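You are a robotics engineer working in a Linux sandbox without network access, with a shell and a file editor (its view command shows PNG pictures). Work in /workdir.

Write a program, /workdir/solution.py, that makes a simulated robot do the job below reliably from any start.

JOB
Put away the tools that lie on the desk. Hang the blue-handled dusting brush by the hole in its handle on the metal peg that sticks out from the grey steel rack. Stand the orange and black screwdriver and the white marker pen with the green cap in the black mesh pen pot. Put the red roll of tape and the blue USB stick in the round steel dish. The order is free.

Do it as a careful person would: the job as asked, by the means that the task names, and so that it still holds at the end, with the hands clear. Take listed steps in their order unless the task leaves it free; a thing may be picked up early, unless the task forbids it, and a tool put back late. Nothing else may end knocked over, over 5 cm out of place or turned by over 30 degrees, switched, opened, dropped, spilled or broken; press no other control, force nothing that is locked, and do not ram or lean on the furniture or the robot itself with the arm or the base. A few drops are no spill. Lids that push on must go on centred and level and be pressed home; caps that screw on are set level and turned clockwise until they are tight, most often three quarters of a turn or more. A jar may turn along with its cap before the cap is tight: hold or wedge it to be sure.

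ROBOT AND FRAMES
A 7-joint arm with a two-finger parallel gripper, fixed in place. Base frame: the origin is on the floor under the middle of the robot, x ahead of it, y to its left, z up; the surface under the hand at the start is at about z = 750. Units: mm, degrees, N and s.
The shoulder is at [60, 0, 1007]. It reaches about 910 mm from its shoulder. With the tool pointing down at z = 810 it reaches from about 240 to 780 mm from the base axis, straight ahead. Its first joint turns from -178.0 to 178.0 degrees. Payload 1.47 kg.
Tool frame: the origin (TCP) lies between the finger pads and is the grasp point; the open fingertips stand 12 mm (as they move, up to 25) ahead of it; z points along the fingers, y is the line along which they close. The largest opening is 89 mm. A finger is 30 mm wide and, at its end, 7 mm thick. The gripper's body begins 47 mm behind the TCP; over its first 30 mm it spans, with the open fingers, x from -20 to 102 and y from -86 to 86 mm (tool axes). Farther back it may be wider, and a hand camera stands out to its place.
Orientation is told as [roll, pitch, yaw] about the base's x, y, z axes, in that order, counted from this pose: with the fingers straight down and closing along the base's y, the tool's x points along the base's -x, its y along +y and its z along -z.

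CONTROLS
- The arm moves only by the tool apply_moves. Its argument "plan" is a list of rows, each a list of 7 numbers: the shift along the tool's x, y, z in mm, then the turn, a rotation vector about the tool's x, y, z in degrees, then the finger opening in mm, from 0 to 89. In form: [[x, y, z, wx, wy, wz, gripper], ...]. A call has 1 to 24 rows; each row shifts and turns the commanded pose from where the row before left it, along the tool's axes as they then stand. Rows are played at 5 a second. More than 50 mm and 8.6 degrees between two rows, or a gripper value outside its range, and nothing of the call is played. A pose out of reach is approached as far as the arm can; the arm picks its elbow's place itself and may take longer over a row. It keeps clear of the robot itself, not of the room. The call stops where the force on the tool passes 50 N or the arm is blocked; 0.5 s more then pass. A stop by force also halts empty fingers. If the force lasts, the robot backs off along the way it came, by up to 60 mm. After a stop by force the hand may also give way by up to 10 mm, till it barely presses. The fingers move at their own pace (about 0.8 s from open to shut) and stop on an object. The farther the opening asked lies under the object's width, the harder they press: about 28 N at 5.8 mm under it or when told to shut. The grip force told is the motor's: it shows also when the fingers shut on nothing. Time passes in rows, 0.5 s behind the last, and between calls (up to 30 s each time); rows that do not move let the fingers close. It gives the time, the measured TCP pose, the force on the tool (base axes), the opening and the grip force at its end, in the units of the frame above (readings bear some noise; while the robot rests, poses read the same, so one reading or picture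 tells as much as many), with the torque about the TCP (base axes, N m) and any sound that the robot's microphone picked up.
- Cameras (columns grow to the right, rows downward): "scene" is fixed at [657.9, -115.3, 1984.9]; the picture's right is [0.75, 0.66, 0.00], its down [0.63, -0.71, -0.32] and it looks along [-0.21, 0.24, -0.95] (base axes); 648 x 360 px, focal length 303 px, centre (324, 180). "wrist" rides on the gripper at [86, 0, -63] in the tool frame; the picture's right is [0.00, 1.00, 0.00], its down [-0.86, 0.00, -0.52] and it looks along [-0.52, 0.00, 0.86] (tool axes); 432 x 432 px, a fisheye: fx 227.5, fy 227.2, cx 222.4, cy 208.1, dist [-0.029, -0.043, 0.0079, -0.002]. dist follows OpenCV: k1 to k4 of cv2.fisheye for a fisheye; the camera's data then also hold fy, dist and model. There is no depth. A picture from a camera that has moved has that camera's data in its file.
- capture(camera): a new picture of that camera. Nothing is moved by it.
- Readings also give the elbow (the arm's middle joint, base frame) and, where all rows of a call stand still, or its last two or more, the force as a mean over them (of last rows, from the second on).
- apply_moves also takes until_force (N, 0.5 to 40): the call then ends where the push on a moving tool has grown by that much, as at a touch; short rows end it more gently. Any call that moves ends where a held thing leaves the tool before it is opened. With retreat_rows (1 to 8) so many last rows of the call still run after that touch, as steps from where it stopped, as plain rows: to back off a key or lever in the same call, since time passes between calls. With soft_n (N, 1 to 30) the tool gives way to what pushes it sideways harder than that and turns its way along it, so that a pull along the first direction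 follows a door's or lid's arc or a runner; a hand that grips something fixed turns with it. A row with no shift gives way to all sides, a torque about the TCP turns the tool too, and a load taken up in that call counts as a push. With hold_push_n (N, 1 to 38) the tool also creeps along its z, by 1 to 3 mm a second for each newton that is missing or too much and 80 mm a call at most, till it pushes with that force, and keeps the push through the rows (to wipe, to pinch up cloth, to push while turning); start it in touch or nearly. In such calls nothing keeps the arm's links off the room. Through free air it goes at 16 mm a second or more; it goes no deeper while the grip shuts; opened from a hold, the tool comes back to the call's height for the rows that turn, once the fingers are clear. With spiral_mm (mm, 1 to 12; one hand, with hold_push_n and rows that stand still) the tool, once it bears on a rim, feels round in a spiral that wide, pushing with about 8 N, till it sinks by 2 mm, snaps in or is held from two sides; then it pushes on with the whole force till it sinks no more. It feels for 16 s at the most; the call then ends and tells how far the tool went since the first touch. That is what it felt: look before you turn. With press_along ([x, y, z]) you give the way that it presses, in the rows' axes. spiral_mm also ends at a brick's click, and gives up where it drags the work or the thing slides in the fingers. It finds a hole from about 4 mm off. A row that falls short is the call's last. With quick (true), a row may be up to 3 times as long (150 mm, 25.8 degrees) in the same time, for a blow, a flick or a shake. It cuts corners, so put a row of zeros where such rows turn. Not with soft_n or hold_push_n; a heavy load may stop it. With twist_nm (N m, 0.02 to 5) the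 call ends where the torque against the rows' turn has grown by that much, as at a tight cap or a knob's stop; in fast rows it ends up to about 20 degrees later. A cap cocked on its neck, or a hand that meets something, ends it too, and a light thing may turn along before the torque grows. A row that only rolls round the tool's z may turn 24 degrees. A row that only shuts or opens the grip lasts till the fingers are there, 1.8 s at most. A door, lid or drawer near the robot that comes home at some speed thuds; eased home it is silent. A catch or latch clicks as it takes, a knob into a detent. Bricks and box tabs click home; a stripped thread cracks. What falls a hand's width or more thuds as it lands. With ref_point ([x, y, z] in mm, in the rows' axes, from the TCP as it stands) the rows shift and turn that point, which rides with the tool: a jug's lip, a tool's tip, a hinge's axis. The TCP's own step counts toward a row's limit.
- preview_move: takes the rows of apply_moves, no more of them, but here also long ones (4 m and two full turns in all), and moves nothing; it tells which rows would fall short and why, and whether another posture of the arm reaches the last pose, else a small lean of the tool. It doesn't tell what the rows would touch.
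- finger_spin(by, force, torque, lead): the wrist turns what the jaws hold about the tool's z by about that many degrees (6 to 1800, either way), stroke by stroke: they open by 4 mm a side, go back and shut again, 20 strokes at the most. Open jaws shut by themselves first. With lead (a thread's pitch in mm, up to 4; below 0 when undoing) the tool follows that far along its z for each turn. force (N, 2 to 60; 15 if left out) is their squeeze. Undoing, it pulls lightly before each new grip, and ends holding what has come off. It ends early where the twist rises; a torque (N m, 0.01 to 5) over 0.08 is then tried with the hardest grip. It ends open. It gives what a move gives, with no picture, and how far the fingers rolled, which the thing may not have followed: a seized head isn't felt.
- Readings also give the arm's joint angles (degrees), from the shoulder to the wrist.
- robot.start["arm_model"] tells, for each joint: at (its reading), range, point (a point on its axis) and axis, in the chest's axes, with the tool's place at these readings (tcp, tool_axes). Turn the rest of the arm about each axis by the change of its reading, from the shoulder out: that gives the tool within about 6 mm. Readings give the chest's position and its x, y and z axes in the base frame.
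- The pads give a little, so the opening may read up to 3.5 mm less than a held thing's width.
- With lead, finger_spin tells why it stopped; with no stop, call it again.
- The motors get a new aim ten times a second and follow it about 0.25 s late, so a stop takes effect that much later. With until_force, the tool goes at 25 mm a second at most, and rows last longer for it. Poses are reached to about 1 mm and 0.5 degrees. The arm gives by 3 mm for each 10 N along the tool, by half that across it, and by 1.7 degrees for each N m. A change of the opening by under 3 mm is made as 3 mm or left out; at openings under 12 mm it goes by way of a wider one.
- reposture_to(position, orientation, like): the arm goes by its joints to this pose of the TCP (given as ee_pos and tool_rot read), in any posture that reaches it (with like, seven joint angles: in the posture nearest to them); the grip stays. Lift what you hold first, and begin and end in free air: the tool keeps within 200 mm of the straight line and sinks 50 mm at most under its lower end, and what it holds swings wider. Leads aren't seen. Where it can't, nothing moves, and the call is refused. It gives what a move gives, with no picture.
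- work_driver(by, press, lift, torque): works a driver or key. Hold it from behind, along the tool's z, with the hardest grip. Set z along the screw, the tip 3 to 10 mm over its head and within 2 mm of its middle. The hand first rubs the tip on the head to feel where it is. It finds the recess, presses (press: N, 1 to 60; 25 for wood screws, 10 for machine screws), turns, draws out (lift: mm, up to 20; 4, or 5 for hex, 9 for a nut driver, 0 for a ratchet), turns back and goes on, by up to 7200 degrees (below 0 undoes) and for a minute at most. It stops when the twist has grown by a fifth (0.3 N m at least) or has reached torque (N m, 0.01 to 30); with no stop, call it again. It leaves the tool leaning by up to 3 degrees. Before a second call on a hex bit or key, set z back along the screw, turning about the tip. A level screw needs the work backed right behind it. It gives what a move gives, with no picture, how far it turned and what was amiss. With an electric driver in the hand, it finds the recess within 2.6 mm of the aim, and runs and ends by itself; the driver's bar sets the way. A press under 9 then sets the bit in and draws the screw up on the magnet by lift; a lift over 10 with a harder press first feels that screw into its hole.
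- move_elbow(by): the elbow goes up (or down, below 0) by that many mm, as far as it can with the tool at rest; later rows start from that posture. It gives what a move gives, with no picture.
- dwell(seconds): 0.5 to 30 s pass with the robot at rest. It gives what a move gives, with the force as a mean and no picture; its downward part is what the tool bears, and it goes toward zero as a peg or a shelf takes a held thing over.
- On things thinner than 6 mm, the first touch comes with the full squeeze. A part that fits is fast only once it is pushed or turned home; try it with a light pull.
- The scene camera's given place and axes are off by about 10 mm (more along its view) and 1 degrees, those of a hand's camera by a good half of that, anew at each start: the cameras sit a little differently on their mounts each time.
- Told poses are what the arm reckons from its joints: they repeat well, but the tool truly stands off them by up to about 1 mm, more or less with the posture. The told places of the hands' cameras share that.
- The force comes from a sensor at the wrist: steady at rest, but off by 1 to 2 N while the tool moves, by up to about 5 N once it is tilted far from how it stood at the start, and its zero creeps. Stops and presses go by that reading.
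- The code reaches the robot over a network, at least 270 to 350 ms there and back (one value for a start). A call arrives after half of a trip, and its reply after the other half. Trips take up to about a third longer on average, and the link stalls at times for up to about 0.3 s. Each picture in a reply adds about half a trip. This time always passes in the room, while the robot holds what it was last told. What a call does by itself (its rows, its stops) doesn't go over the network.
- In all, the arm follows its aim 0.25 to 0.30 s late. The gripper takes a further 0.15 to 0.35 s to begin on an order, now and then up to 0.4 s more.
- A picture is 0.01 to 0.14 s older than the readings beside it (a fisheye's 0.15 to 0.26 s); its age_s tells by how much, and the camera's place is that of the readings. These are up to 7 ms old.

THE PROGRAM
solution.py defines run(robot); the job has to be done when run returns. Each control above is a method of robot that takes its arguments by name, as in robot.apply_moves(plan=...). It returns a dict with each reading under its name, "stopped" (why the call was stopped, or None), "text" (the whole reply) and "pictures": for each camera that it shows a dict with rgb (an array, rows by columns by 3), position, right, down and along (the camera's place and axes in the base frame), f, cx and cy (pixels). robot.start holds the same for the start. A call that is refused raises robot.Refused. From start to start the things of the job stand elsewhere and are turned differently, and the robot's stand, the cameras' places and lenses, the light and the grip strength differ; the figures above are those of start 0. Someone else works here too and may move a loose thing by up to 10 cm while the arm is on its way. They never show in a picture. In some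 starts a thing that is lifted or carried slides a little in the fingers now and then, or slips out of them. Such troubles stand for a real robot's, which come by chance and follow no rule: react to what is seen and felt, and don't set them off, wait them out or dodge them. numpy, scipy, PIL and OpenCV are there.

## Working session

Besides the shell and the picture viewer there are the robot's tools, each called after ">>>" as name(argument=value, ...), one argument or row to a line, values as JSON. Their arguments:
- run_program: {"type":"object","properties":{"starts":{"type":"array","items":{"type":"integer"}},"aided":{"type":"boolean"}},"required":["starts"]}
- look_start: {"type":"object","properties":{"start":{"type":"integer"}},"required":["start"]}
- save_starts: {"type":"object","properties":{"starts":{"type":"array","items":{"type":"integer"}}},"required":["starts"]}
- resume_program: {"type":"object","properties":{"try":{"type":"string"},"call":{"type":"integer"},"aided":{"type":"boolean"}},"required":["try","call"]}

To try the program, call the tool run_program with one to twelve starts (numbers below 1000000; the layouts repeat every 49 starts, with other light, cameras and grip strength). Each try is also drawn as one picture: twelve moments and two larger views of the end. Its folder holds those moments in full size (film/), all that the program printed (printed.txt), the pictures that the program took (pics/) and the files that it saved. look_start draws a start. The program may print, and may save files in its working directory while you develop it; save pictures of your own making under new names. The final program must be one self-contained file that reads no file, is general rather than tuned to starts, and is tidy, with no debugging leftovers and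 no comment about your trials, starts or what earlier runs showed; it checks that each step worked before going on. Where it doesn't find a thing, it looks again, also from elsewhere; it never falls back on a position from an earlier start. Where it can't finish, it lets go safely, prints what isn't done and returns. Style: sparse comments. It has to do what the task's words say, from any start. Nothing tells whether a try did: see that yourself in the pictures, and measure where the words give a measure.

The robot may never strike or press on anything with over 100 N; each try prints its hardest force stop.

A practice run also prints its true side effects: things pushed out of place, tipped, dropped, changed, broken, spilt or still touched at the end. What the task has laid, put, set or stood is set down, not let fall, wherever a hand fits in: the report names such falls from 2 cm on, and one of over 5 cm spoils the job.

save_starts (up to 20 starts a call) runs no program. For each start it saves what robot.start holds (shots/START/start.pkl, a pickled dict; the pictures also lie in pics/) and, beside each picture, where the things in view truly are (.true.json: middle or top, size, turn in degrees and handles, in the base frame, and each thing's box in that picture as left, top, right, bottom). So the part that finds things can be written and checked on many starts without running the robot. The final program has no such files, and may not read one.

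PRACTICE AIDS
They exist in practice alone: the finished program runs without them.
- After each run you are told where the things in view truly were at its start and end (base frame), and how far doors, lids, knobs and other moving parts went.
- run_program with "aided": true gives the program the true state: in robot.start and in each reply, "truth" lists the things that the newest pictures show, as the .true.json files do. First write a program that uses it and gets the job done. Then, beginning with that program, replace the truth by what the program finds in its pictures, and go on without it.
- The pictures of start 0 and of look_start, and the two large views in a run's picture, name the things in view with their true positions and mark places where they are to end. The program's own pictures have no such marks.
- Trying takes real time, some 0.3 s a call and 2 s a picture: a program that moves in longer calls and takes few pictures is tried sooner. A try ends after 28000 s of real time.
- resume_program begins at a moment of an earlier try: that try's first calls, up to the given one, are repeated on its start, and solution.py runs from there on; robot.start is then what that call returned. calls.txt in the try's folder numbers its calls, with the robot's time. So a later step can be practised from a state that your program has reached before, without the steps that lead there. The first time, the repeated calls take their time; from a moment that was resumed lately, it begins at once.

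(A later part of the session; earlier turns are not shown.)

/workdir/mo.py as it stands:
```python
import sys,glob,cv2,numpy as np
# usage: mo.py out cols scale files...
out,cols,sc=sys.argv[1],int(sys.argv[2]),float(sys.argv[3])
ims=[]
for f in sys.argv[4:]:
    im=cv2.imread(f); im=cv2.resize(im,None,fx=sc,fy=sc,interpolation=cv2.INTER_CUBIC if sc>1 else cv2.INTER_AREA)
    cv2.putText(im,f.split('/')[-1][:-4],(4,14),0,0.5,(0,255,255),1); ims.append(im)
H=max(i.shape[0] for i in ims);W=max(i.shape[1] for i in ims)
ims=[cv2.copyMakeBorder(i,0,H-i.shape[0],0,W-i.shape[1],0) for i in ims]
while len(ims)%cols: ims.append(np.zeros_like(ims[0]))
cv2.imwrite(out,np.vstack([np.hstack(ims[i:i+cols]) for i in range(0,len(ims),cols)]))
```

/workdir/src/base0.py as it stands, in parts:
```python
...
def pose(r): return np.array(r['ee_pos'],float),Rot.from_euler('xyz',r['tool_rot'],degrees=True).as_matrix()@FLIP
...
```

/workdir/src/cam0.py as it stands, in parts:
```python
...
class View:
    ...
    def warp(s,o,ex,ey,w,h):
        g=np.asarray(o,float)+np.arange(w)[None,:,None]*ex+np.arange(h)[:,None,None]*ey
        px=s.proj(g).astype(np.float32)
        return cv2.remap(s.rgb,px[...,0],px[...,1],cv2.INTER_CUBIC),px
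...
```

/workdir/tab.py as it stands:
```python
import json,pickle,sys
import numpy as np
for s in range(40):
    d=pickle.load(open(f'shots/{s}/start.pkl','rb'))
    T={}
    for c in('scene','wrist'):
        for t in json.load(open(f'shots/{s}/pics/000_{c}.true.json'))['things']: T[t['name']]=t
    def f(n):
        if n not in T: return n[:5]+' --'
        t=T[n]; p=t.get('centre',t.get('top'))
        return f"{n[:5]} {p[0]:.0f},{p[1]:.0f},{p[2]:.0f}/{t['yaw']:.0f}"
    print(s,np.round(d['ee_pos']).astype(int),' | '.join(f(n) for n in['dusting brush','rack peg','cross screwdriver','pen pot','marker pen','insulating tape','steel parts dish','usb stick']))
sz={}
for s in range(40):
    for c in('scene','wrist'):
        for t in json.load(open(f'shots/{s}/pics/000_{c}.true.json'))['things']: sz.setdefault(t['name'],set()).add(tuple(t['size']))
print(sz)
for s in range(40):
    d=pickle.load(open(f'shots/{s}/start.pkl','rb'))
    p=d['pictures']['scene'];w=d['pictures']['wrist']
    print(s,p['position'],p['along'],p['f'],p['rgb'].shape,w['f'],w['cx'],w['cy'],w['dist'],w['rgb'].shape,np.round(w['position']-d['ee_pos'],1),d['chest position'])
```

View /workdir/v/a.png

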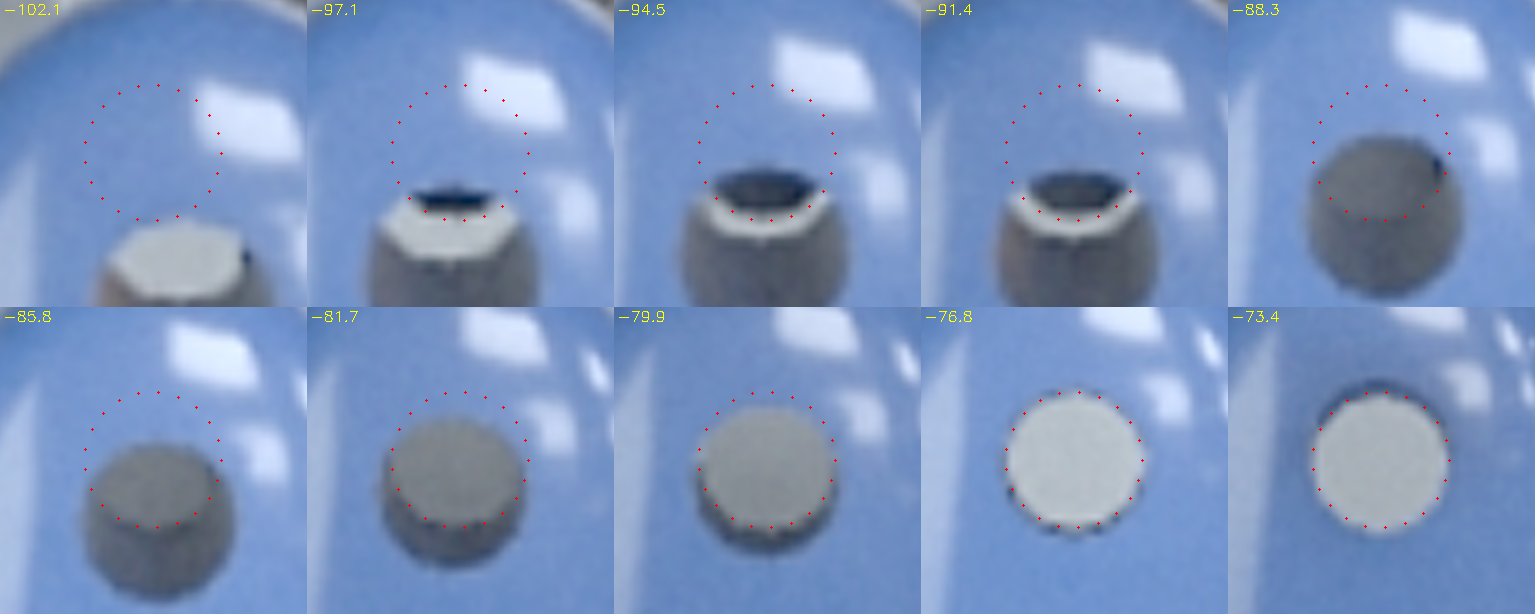

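```bash
cd /workdir && cat > src/e9.py <<'E'
def run(robot):
    r=robot.apply_moves(plan=[[0,0,-20,0,0,0,0]]*2+[[0,0,0,0,0,0,0]]*5); r=robot.dwell(seconds=1)
    p0,R0=pose(r); c=np.zeros(3); pp=p0
    for d in [[0,0,.34]]*15+[[.34,0,0]]*12+[[0,.34,0]]*9+[[0,0,1]]*8:
        c+=d; r=robot.apply_moves(plan=[[*d,0,0,0,0]]+[[0,0,0,0,0,0,0]]*4); p,Rr=pose(r)
        print(c,'err',R0.T@(p-p0)-c,'step tool',R0.T@(p-pp),'base',p-pp,np.degrees(Rot.from_matrix(R0.T@Rr).as_rotvec()),r['joint angles']); pp=p
E
cat src/base0.py src/e9.py > solution.py
```

```text
(no output)
```

>>> resume_program(
  try="runs/010_start0",
  call=20,
  aided=true,
)

```text
start 0: the program ran to its end; ended at 112 s after 46 calls; force stops 0; side effects: paint brush is still touched; picture: runs/018_start0/film.png
truly, at the start (base frame, mm): dusting brush middle [382.0, 142.0, 758.0], turned -45.0 degrees; rack peg top [332.0, 446.0, 1124.0], turned -45.0 degrees; cross screwdriver middle [547.0, -75.0, 765.0], turned -57.0 degrees; pen pot middle [568.0, 102.0, 799.0], turned -159.0 degrees; marker pen middle [740.0, -209.0, 759.0], turned 69.0 degrees; insulating tape middle [635.0, -15.0, 759.0], turned 80.0 degrees; steel parts dish middle [534.0, 371.0, 771.0], turned -45.0 degrees; usb stick middle [513.0, 173.0, 754.0], turned 22.0 degrees
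truly, at the end (base frame, mm): dusting brush middle [232.0, 340.0, 1097.0], turned -136.0 degrees; rack peg top [332.0, 446.0, 1124.0], turned -45.0 degrees; cross screwdriver middle [547.0, -75.0, 765.0], turned -57.0 degrees; pen pot middle [568.0, 102.0, 799.0], turned -159.0 degrees; marker pen middle [740.0, -209.0, 759.0], turned 69.0 degrees; insulating tape middle [635.0, -15.0, 759.0], turned 80.0 degrees; steel parts dish middle [534.0, 371.0, 771.0], turned -45.0 degrees; usb stick middle [513.0, 173.0, 754.0], turned 22.0 degrees; flat screwdriver middle [311.0, 637.0, 1295.0], turned -45.0 degrees; torch middle [389.0, 714.0, 1302.0], turned -33.0 degrees
 [0. 0. 0.] [28.9, -56.4, 29.8, 145.0, 24.0, 42.6, 0.6]
[4.08 0.34 5.1 ] err [-0.45 -0.19 -0.73] step tool [0. 0. 0.] base [0. 0. 0.] [0. 0. 0.] [28.9, -56.4, 29.8, 145.0, 24.0, 42.6, 0.6]
[4.08 0.68 5.1 ] err [ 0.01 -0.17 -0.69] step tool [0.46 0.35 0.04] base [0.5 0.  0.3] [0. 0. 0.] [28.9, -56.3, 29.8, 145.0, 24.0, 42.5, 0.5]
[4.08 1.02 5.1 ] err [ 0.06 -0.58 -0.64] step tool [ 0.05 -0.07  0.05] base [0.  0.1 0. ] [0. 0. 0.] [28.9, -56.3, 29.8, 145.0, 24.0, 42.5, 0.5]
[4.08 1.36 5.1 ] err [-0.05  0.21 -0.33] step tool [-0.12  1.13  0.31] base [ 0.9 -0.7 -0.3] [0. 0. 0.] [28.9, -56.3, 29.7, 145.1, 24.0, 42.5, 0.4]
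[4.08 1.7  5.1 ] err [-0.05 -0.13 -0.33] step tool [0. 0. 0.] base [0. 0. 0.] [0. 0. 0.] [28.9, -56.3, 29.7, 145.1, 24.0, 42.5, 0.4]
[4.08 2.04 5.1 ] err [-0.05 -0.47 -0.33] step tool [0. 0. 0.] base [0. 0. 0.] [0. 0. 0.] [28.9, -56.3, 29.7, 145.1, 24.0, 42.5, 0.4]
[4.08 2.38 5.1 ] err [ 0.36  0.25 -1.05] step tool [ 0.42  1.06 -0.72] base [ 0.6 -0.9  0.8] [0. 0. 0.] [28.9, -56.3, 29.5, 145.0, 23.9, 42.6, 0.3]
[4.08 2.72 5.1 ] err [ 0.36 -0.09 -1.05] step tool [0. 0. 0.] base [0. 0. 0.] [0. 0. 0.] [28.9, -56.3, 29.5, 145.0, 23.9, 42.6, 0.3]
[4.08 3.06 5.1 ] err [ 0.36 -0.43 -1.05] step tool [0. 0. 0.] base [0. 0. 0.] [0. 0. 0.] [28.9, -56.3, 29.5, 145.0, 23.9, 42.6, 0.3]
[4.08 3.06 6.1 ] err [ 0.43 -0.5  -0.42] step tool [ 0.07 -0.07  1.63] base [ 0.8  0.9 -1.1] [0. 0. 0.] [28.8, -56.1, 29.6, 145.1, 24.0, 42.3, 0.2]
[4.08 3.06 7.1 ] err [ 0.36 -0.5  -1.35] step tool [-0.07 -0.    0.07] base [ 0.   0.  -0.1] [0. 0. 0.] [28.8, -56.1, 29.6, 145.1, 24.0, 42.3, 0.2]
[4.08 3.06 8.1 ] err [ 0.17 -0.64 -0.97] step tool [-0.18 -0.14  1.38] base [ 0.5  0.7 -1.1] [0. 0. 0.] [28.8, -55.9, 29.7, 145.2, 24.0, 42.0, 0.2]
[4.08 3.06 9.1 ] err [ 0.14 -0.14 -0.45] step tool [-0.03  0.5   1.53] base [ 1.1  0.4 -1.1] [0. 0. 0.] [28.8, -55.7, 29.8, 145.3, 24.1, 41.7, 0.2]
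[ 4.08  3.06 10.1 ] err [ 0.12 -0.07 -1.32] step tool [-0.02  0.07  0.12] base [ 0.1  0.  -0.1] [0. 0. 0.] [28.8, -55.7, 29.8, 145.3, 24.1, 41.7, 0.2]
[ 4.08  3.06 11.1 ] err [-0.03 -0.07 -0.78] step tool [-0.15  0.    1.55] base [ 0.7  0.7 -1.2] [0. 0. 0.] [28.7, -55.5, 29.9, 145.4, 24.1, 41.3, 0.2]
[ 4.08  3.06 12.1 ] err [ 0.55 -0.35 -0.76] step tool [ 0.59 -0.28  1.01] base [ 0.6  1.  -0.3] [0. 0. 0.] [28.6, -55.3, 30.0, 145.3, 24.1, 41.2, 0.1]
[ 4.08  3.06 13.1 ] err [-0.35 -0.28 -0.97] step tool [-0.9   0.07  0.8 ] base [ 0.  -0.1 -1.2] [0. 0. 0.] [28.7, -55.3, 30.1, 145.5, 24.2, 41.0, 0.1]
```

```bash
cd /workdir && head -27 runs/018_start0/printed.txt
```

```text
[0.   0.   0.34] err [ 0.    0.   -0.34] step tool [0. 0. 0.] base [0. 0. 0.] [0. 0. 0.] [29.3, -57.6, 29.5, 145.4, 24.0, 43.4, 0.7]
[0.   0.   0.68] err [0.87 0.29 0.05] step tool [0.87 0.29 0.73] base [1.  0.6 0.1] [0. 0. 0.] [29.2, -57.4, 29.6, 145.4, 24.0, 43.3, 0.7]
[0.   0.   1.02] err [ 0.8   0.29 -0.22] step tool [-0.07 -0.    0.07] base [ 0.   0.  -0.1] [0. 0. 0.] [29.2, -57.4, 29.6, 145.4, 24.0, 43.3, 0.7]
[0.   0.   1.36] err [ 0.8   0.29 -0.56] step tool [0. 0. 0.] base [0. 0. 0.] [0. 0. 0.] [29.2, -57.4, 29.6, 145.4, 24.0, 43.3, 0.7]
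[0.  0.  1.7] err [ 0.8   0.29 -0.9 ] step tool [0. 0. 0.] base [0. 0. 0.] [0. 0. 0.] [29.2, -57.4, 29.6, 145.4, 24.0, 43.3, 0.7]
[0.   0.   2.04] err [ 0.8   0.29 -1.24] step tool [0. 0. 0.] base [0. 0. 0.] [0. 0. 0.] [29.2, -57.4, 29.6, 145.4, 24.0, 43.3, 0.7]
[0.   0.   2.38] err [0.79 0.36 0.12] step tool [-0.    0.07  1.7 ] base [ 0.9  0.8 -1.2] [0. 0. 0.] [29.2, -57.2, 29.7, 145.5, 24.1, 42.9, 0.6]
[0.   0.   2.72] err [ 0.79  0.36 -0.22] step tool [0. 0. 0.] base [0. 0. 0.] [0. 0. 0.] [29.2, -57.2, 29.7, 145.5, 24.1, 42.9, 0.6]
[0.   0.   3.06] err [ 0.79  0.36 -0.56] step tool [0. 0. 0.] base [0. 0. 0.] [0. 0. 0.] [29.2, -57.2, 29.7, 145.5, 24.1, 42.9, 0.6]
[0.  0.  3.4] err [ 0.79  0.36 -0.9 ] step tool [0. 0. 0.] base [0. 0. 0.] [0. 0. 0.] [29.2, -57.2, 29.7, 145.5, 24.1, 42.9, 0.6]
[0.   0.   3.74] err [ 0.79  0.36 -1.24] step tool [0. 0. 0.] base [0. 0. 0.] [0. 0. 0.] [29.2, -57.2, 29.7, 145.5, 24.1, 42.9, 0.6]
[0.   0.   4.08] err [ 1.23  0.29 -0.72] step tool [ 0.44 -0.07  0.86] base [ 0.6  0.7 -0.3] [0. 0. 0.] [29.1, -57.0, 29.8, 145.4, 24.1, 42.8, 0.6]
[0.   0.   4.42] err [ 0.59  0.15 -0.42] step tool [-0.64 -0.14  0.63] base [-0.1  0.1 -0.9] [0. 0. 0.] [29.2, -57.0, 29.8, 145.6, 24.1, 42.6, 0.6]
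[0.   0.   4.76] err [ 0.52  0.15 -0.69] step tool [-0.07 -0.    0.07] base [ 0.   0.  -0.1] [0. 0. 0.] [29.2, -57.0, 29.8, 145.6, 24.1, 42.6, 0.6]
[0.  0.  5.1] err [ 0.52  0.15 -1.03] step tool [0. 0. 0.] base [0. 0. 0.] [0. 0. 0.] [29.2, -57.0, 29.8, 145.6, 24.1, 42.6, 0.6]
[0.34 0.   5.1 ] err [ 0.18  0.15 -1.03] step tool [0. 0. 0.] base [0. 0. 0.] [0. 0. 0.] [29.2, -57.0, 29.8, 145.6, 24.1, 42.6, 0.6]
[0.68 0.   5.1 ] err [ 0.4   0.08 -0.89] step tool [ 0.56 -0.07  0.14] base [0.3 0.4 0.3] [0. 0. 0.] [29.1, -56.9, 29.8, 145.5, 24.1, 42.6, 0.6]
[1.02 0.   5.1 ] err [ 0.06  0.08 -0.89] step tool [0. 0. 0.] base [0. 0. 0.] [0. 0. 0.] [29.1, -56.9, 29.8, 145.5, 24.1, 42.6, 0.6]
[1.36 0.   5.1 ] err [ 0.24  0.15 -0.51] step tool [0.52 0.07 0.38] base [0.5 0.4 0.1] [0. 0. 0.] [29.1, -56.7, 29.9, 145.4, 24.1, 42.5, 0.6]
[1.7 0.  5.1] err [-0.1   0.15 -0.51] step tool [0. 0. 0.] base [0. 0. 0.] [0. 0. 0.] [29.1, -56.7, 29.9, 145.4, 24.1, 42.5, 0.6]
[2.04 0.   5.1 ] err [ 0.35  0.08 -0.99] step tool [ 0.79 -0.07 -0.48] base [0.1 0.2 0.9] [0. 0. 0.] [29.0, -56.7, 29.8, 145.2, 24.1, 42.6, 0.6]
[2.38 0.   5.1 ] err [ 0.01  0.08 -0.99] step tool [0. 0. 0.] base [0. 0. 0.] [0. 0. 0.] [29.0, -56.7, 29.8, 145.2, 24.0, 42.6, 0.6]
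[2.72 0.   5.1 ] err [ 0.19  0.22 -0.32] step tool [0.53 0.14 0.67] base [ 0.7  0.5 -0.1] [0. 0. 0.] [28.9, -56.5, 29.9, 145.2, 24.1, 42.5, 0.6]
[3.06 0.   5.1 ] err [ 0.57  0.15 -0.73] step tool [ 0.72 -0.07 -0.41] base [0.1 0.2 0.8] [0. 0. 0.] [28.9, -56.4, 29.8, 145.0, 24.0, 42.6, 0.6]
[3.4 0.  5.1] err [ 0.23  0.15 -0.73] step tool [0. 0. 0.] base [0. 0. 0.] [0. 0. 0.] [28.9, -56.4, 29.8, 145.0, 24.0, 42.6, 0.6]
[3.74 0.   5.1 ] err [-0.16  0.08 -0.78] step tool [-0.05 -0.07 -0.05] base [-0.1  0.   0. ] [0. 0. 0.] [28.9, -56.4, 29.8, 145.0, 24.0, 42.6, 0.6]
[4.08 0.   5.1 ] err [-0.45  0.15 -0.73] step tool [0.05 0.07 0.05] base [0.1 0.  0. ] [0. 0. 0.] [28.9, -56.4, 29.8, 145.0, 24.0, 42.6, 0.6]
```

```bash
cd /workdir && python3 mo.py v/a.png 4 0.95 $(for s in 2 7 10 12 15 19 23 25 27 31 34 38; do echo shots/$s/pics/000_wrist.png; done); python3 tab.py | tail -10; sed -n 1,200p t4.py | head -70
```

```text
30 [ 848.7  422.4 1946.6] [-0.3649 -0.2248 -0.9035] 399.9 (360, 648, 3) 227.5 222.4 208.1 [-0.029  -0.043   0.0079 -0.002 ] (432, 432, 3) [-86.6  -0.1  64.2] [-0.0, -0.1, 1007.0]
31 [ 706.1 -147.4 1950.9] [-0.2809  0.2718 -0.9204] 284.5 (360, 648, 3) 227.5 222.4 208.1 [-0.029  -0.043   0.0079 -0.002 ] (432, 432, 3) [-86.   -0.5  64.4] [0.2, -0.1, 1007.0]
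32 [ 580.2  123.7 2013.3] [-0.1285  0.1156 -0.985 ] 333.5 (360, 648, 3) 227.5 222.4 208.1 [-0.029  -0.043   0.0079 -0.002 ] (432, 432, 3) [-86.9   0.5  65.1] [-0.0, 0.3, 1007.1]
33 [ 308.7  184.3 1999.4] [ 0.0648  0.0467 -0.9968] 494.5 (360, 648, 3) 227.5 222.4 208.1 [-0.029  -0.043   0.0079 -0.002 ] (432, 432, 3) [-86.1   0.3  64.1] [0.1, -0.1, 1007.0]
34 [ 583.6 -174.5 1934.3] [-0.1109  0.4143 -0.9034] 324.7 (360, 648, 3) 227.5 222.4 208.1 [-0.029  -0.043   0.0079 -0.002 ] (432, 432, 3) [-86.7   0.3  64.3] [0.1, -0.0, 1007.1]
35 [ 806.8  -73.2 1922.6] [-0.3242  0.2436 -0.9141] 301.3 (360, 648, 3) 227.5 222.4 208.1 [-0.029  -0.043   0.0079 -0.002 ] (432, 432, 3) [-86.6   0.3  64.8] [0.0, -0.1, 1006.9]
36 [  49.6  356.6 1927.1] [ 0.2159  0.009  -0.9764] 397.2 (360, 648, 3) 227.5 222.4 208.1 [-0.029  -0.043   0.0079 -0.002 ] (432, 432, 3) [-86.5  -0.5  64.7] [0.1, 0.1, 1007.0]
37 [ 629.2  161.4 2003.6] [-0.1877  0.0672 -0.9799] 297.7 (360, 648, 3) 227.5 222.4 208.1 [-0.029  -0.043   0.0079 -0.002 ] (432, 432, 3) [-86.4   0.4  64.7] [0.0, 0.1, 1007.0]
38 [ 909.2  174.2 1936.3] [-0.471  -0.0143 -0.882 ] 324.2 (360, 648, 3) 227.5 222.4 208.1 [-0.029  -0.043   0.0079 -0.002 ] (432, 432, 3) [-85.9  -0.3  64.1] [-0.0, -0.0, 1006.8]
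39 [ 880.2   58.3 1938.4] [-0.3983  0.157  -0.9037] 282.6 (360, 648, 3) 227.5 222.4 208.1 [-0.029  -0.043   0.0079 -0.002 ] (432, 432, 3) [-86.6  -0.1  64.5] [-0.1, 0.0, 1007.1]
from cam0 import *
import sys
log=pickle.load(open('runs/005_start0/log.pkl','rb'))
VV=[View(l[2]['pictures']['wrist']) for l in log if l[1]=='wrist']
V=[VV[i] for i in (0,1,3,4,5,6,7)]
def valid(px):
    x,y=px[...,0],px[...,1]
    return (np.hypot(x-222,y-208)<215)&(y<350)&(y>3)&(x<428)&~((y>245)&((x<155)|(x>290)))
sift=cv2.SIFT_create(contrastThreshold=0.01)
F=[]
for v in V:
    s=1.0;n=800
    o=np.array([300,500,750.])
    im,px=v.warp(o,np.array([s,0,0]),np.array([0,-s,0]),n,n)
    g=cv2.cvtColor(im,cv2.COLOR_RGB2GRAY)
    kp=sift.detect(g,valid(px).astype(np.uint8))
    seen={}
    for k in kp:
        k.angle=0; seen[k.pt]=k
    kp,de=sift.compute(g,list(seen.values()))
    P=np.array([o+[k.pt[0]*s,-k.pt[1]*s,0] for k in kp])
    F.append((P,de,v.proj(P),np.array([k.size*s for k in kp]))); print(len(P),n,s)
M=[]
for i in range(len(V)):
  for j in range(i):
    Pa,da,pa,sa=F[i];Pb,db,pb,sb=F[j]
    D=np.sqrt(np.maximum(0,(da**2).sum(1)[:,None]+(db**2).sum(1)[None]-2*da@db.T))
    D[np.linalg.norm(Pa[:,None,:2]-Pb[None,:,:2],axis=2)>45]=1e4
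    b=D.argmin(1); two=np.partition(D,1,axis=1)[:,:2]
    ok=(two[:,0]<0.75*two[:,1])&(two[:,0]<250)&(D.argmin(0)[b]==np.arange(len(b)))&(np.abs(np.log(sa/sb[b]))<0.4)&(sa<20)
    M.append((i,j,pa[ok],pb[b[ok]]))
print([len(m[2]) for m in M])
def res(fix,full=False):
    for v in V: v.set(fix)
    out=[];zs=[]
    for i,j,a,b in M:
        if not len(a): continue
        da,db=V[i].ray(a),V[j].ray(b); n=np.cross(da,db); nn=np.linalg.norm(n,axis=1); w=V[j].p-V[i].p
        ta=(np.cross(w,db)*n).sum(1)/nn**2; tb=(np.cross(w,da)*n).sum(1)/nn**2
        out.append((n@w)/nn/np.hypot(ta,tb)*227); zs.append(V[i].p[2]+ta*da[:,2])
    if full: return np.concatenate(out),np.concatenate(zs)
    return np.concatenate(out)
for nf in(6,9):
    x=np.zeros(nf)
    for fs in(3,1,0.4):
        r=least_squares(res,x,loss='cauchy',f_scale=fs); x=r.x
    e,z=res(x,True); print(x,np.median(abs(e)),(abs(e)<1).mean(),len(e)); print(np.histogram(z[abs(e)<0.6],np.arange(740,785,2))[0])
    k=0
    print([ (m[0],m[1],round(float(np.median(e[sum(len(q[2]) for q in M[:t]):][:len(m[2])])),2)) for t,m in enumerate(M) if len(m[2])>20])
```

View /workdir/v/a.png

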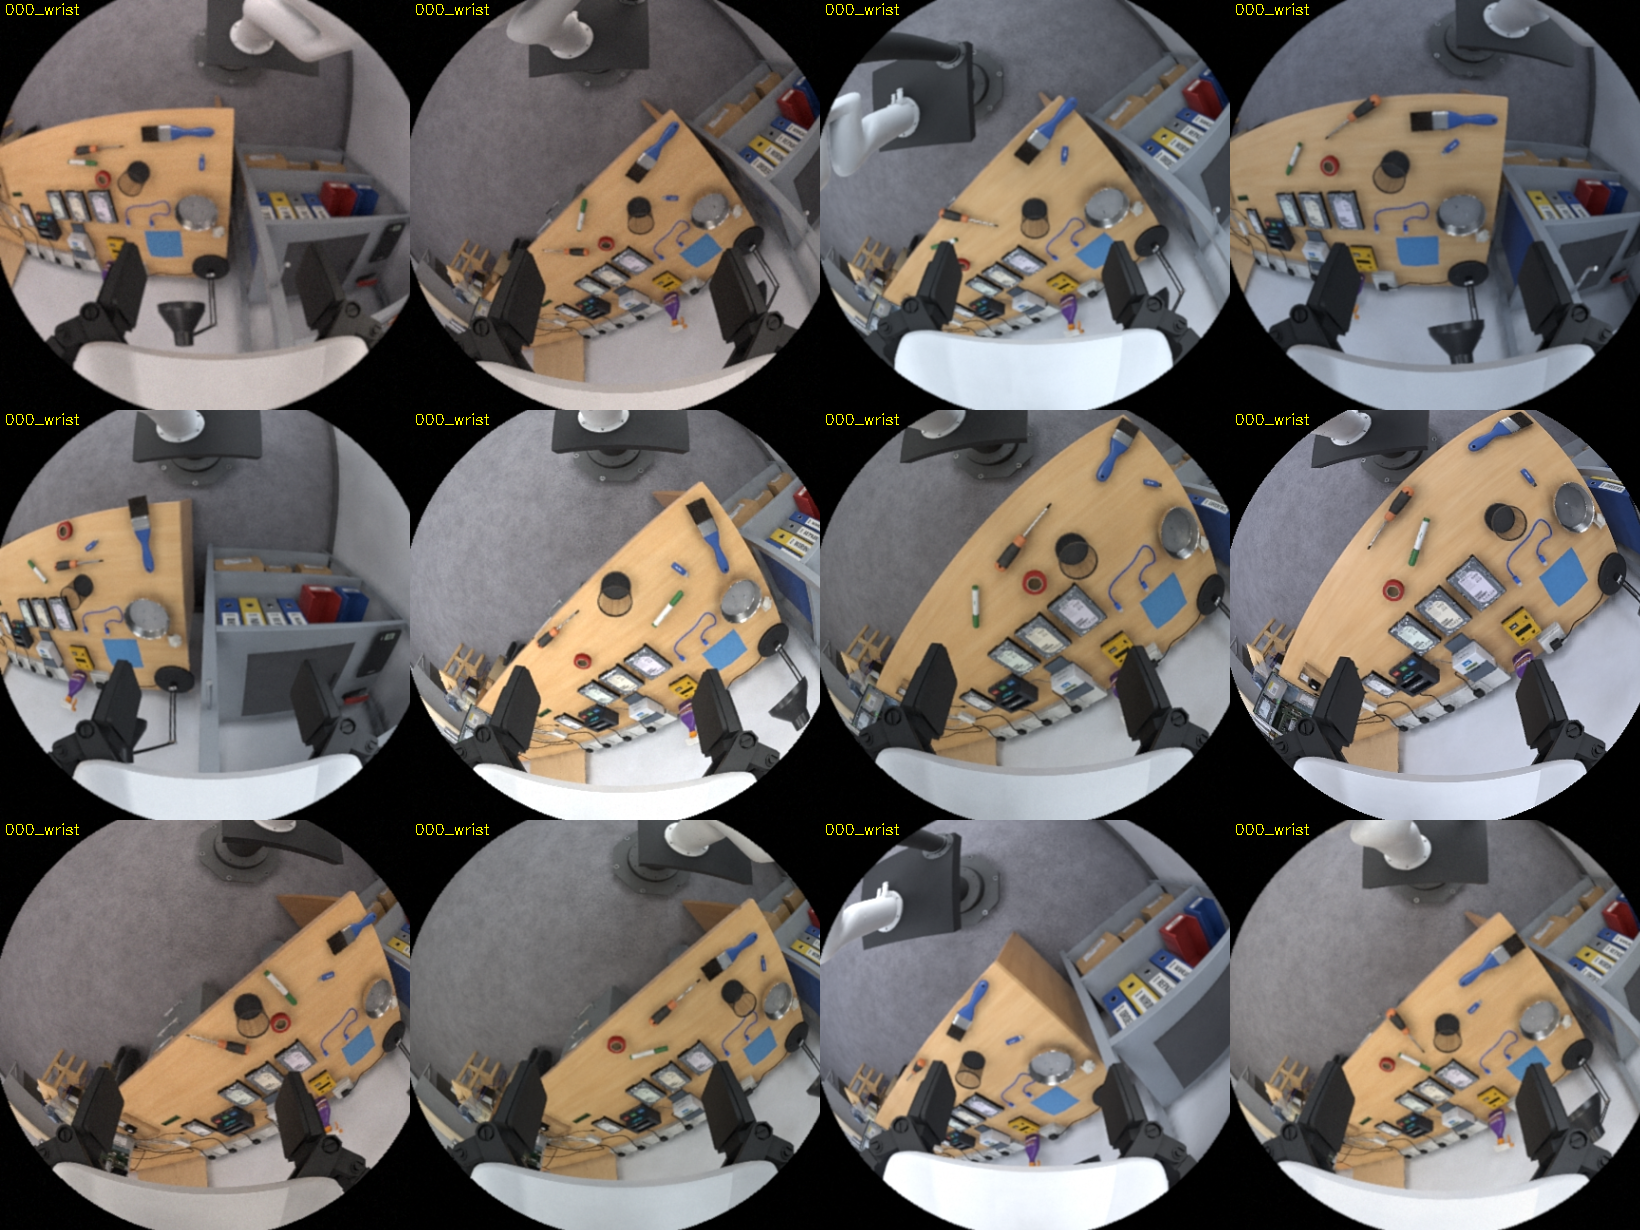

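```bash
cd /workdir && cat > t10.py <<'E'
import pickle,numpy as np,cv2
from scipy.spatial.transform import Rotation as Rot
exec(open('src/base0.py').read()); exec(open('src/cam0.py').read())
ims=[]
for s in range(40):
    st=pickle.load(open(f'shots/{s}/start.pkl','rb')); w=View(st['pictures']['wrist'])
    rgb=w.rgb.astype(np.float32); hsv=cv2.cvtColor(rgb/255,cv2.COLOR_RGB2HSV)
    m=(hsv[...,0]>18)&(hsv[...,0]<48)&(hsv[...,1]>.25)&(hsv[...,1]<.7)&(hsv[...,2]>.35)
    ref=np.median(rgb[m],0); body=np.median(rgb[400:420,200:240].reshape(-1,3),0)
    print(s,ref,m.sum(),np.median(hsv[m],0),body,(ref/body)/(ref/body)[1],np.round(st['joint angles']))
    if s in(2,10,15,19,23,27,34,36):
        im,px=w.warp([-100,800,750],np.array([4,0,0.]),np.array([0,-4,0.]),380,420); ims.append(im)
cv2.imwrite('v/a.png',np.vstack([np.hstack(ims[:4]),np.hstack(ims[4:])])[...,::-1])
E
python3 t10.py
```

```text
0 [201. 171. 129.] 26472 [35.06  0.35  0.79] [206. 220. 228.] [1.26 1.   0.73] [  58.  -25.  -14.   85.   -7.  119. -137.]
1 [207. 169. 127.] 29817 [32.    0.39  0.81] [224. 229. 236.] [1.25 1.   0.73] [  62.  -22.  -18.   77.   -8.  124. -139.]
2 [185. 142. 102.] 29243 [29.01  0.46  0.73] [203. 194. 191.] [1.25 1.   0.73] [-39. -20.  10.  74.   4. 125. 152.]
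3 [151. 127.  92.] 26744 [35.14  0.4   0.59] [170. 185. 200.] [1.29 1.   0.67] [  87.  -47.  -32.   83.  -33.  135. -141.]
4 [204. 168. 120.] 25535 [34.47  0.41  0.8 ] [174. 179. 186.] [1.25 1.   0.69] [  91.  -31.  -50.   81.  -26.  118. -147.]
5 [199. 170. 127.] 27361 [35.38  0.37  0.78] [220. 233. 243.] [1.24 1.   0.72] [-39. -23.   6.  82.   2. 121. 147.]
6 [162. 133.  98.] 26218 [32.38  0.39  0.64] [162. 168. 178.] [1.26 1.   0.7 ] [-41. -27.  12.  89.   6. 118. 152.]
7 [161. 126.  90.] 28376 [29.64  0.45  0.63] [178. 168. 167.] [1.21 1.   0.72] [  59.  -23.  -15.   79.   -7.  123. -139.]
8 [198. 162. 121.] 30044 [31.76  0.4   0.78] [202. 203. 212.] [1.23 1.   0.72] [  90.  -46.  -32.   80.  -34.  136. -139.]
9 [184. 145. 104.] 29216 [30.64  0.44  0.72] [228. 225. 226.] [1.25 1.   0.71] [  56.  -12.    1.   81.    0.  111. -123.]
10 [177. 149. 110.] 26211 [34.55  0.37  0.69] [217. 229. 242.] [1.25 1.   0.7 ] [ 85.  -9.   1.  81.   0. 108. -95.]
11 [187. 153. 113.] 30638 [31.95  0.39  0.73] [213. 218. 226.] [1.25 1.   0.71] [  61.  -27.  -16.   88.   -8.  118. -137.]
12 [155. 132. 102.] 33698 [34.09  0.34  0.61] [170. 182. 199.] [1.26 1.   0.71] [-37. -17.   4.  88.   1. 109. 147.]
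13 [181. 147. 105.] 37973 [32.31  0.41  0.71] [179. 183. 189.] [1.26 1.   0.69] [  38.   -5.   -0.   84.    0.  100. -142.]
14 [170. 142. 107.] 23249 [32.88  0.39  0.67] [181. 185. 193.] [1.22 1.   0.72] [  48.  -21.    3.   82.    1.  119. -129.]
15 [186. 152. 110.] 23973 [32.79  0.41  0.73] [224. 231. 238.] [1.26 1.   0.7 ] [  86.  -30.  -40.   85.  -21.  118. -140.]
16 [183. 143. 103.] 30065 [29.64  0.44  0.72] [209. 206. 210.] [1.26 1.   0.71] [  89.  -36.  -35.   70.  -30.  136. -143.]
17 [185. 146. 100.] 37716 [32.5   0.47  0.73] [194. 199. 199.] [1.3  1.   0.68] [  84.  -35.  -39.   94.  -23.  113. -139.]
18 [179. 152. 112.] 20796 [35.    0.37  0.7 ] [223. 236. 248.] [1.25 1.   0.7 ] [  69.  -15.    1.   73.    0.  123. -109.]
19 [222. 181. 130.] 37948 [32.94  0.41  0.87] [254. 255. 255.] [1.23 1.   0.72] [  90.  -39.  -43.   91.  -28.  116. -140.]
20 [187. 157. 117.] 22024 [33.79  0.38  0.73] [227. 238. 248.] [1.25 1.   0.72] [  69.   -8.    3.   79.    0.  109. -108.]
21 [210. 176. 135.] 27804 [32.8   0.35  0.82] [209. 221. 235.] [1.26 1.   0.72] [  70.  -30.  -24.   87.  -14.  120. -138.]
22 [156. 128.  94.] 29013 [33.    0.41  0.61] [202. 203. 202.] [1.22 1.   0.74] [  91.  -46.  -32.   81.  -34.  136. -138.]
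23 [174. 143. 102.] 50718 [34.29  0.41  0.68] [187. 196. 204.] [1.28 1.   0.69] [  40.  -10.   -3.   90.   -0.  100. -143.]
24 [169. 138. 101.] 30703 [33.    0.41  0.66] [207. 216. 229.] [1.28 1.   0.69] [-101.  -39.   44.   87.   30.  119.  132.]
25 [192. 159. 121.] 51303 [31.71  0.37  0.75] [208.5 216.  232. ] [1.25 1.   0.71] [  38.   -2.    0.   72.    0.  110. -142.]
26 [162. 131.  93.] 23426 [33.08  0.43  0.64] [211. 220. 230.] [1.29 1.   0.68] [  50.  -23.    1.   86.    0.  117. -129.]
27 [180. 139.  97.] 38668 [30.    0.47  0.71] [182. 175. 171.] [1.25 1.   0.71] [-42.  -6.  17.  82.   2. 104. 155.]
28 [174. 139.  99.] 27016 [32.17  0.44  0.68] [205. 213. 222.] [1.3  1.   0.68] [  57.  -21.  -14.   75.   -6.  124. -140.]
29 [206. 160. 110.] 32741 [31.46  0.47  0.81] [230. 229. 224.] [1.28 1.   0.7 ] [  79.  -26.  -34.   83.  -16.  118. -140.]
30 [169. 134.  95.] 30590 [31.34  0.44  0.66] [184. 183. 187.] [1.25 1.   0.69] [  93.  -34.  -46.   85.  -27.  117. -141.]
31 [170. 138.  96.] 33535 [34.29  0.44  0.67] [182. 189. 194.] [1.28 1.   0.68] [-39. -13.   7.  80.   2. 112. 148.]
32 [185. 151. 109.] 26188 [32.66  0.41  0.73] [247. 254. 255.] [1.26 1.   0.72] [  56.  -10.    5.   78.    1.  113. -119.]
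33 [164. 133.  92.] 25415 [33.85  0.44  0.64] [186. 195. 199.] [1.29 1.   0.68] [  71.  -13.    1.   82.    0.  110. -108.]
34 [189. 158. 118.] 24064 [32.41  0.38  0.74] [242. 247. 254.] [1.22 1.   0.73] [  72.   -4.    2.   84.    0.  100. -107.]
35 [193. 154. 111.] 28141 [30.97  0.43  0.76] [228. 228. 231.] [1.25 1.   0.71] [  45.  -11.    0.   74.    0.  116. -135.]
36 [175. 130.  87.] 43199 [29.09  0.51  0.69] [168. 160. 159.] [1.28 1.   0.67] [  87.  -42.  -43.   94.  -31.  117. -142.]
37 [170. 139.  99.] 24520 [33.87  0.42  0.67] [195. 206. 218.] [1.29 1.   0.67] [  60.  -25.  -16.   84.   -8.  120. -139.]
38 [195. 159. 114.] 31533 [32.65  0.42  0.76] [242. 244. 248.] [1.24 1.   0.71] [  74.  -32.  -26.   86.  -16.  122. -137.]
39 [215. 175. 125.] 27376 [33.41  0.42  0.84] [244. 255. 255.] [1.28 1.   0.71] [  66.  -33.  -20.   97.  -12.  114. -136.]
```

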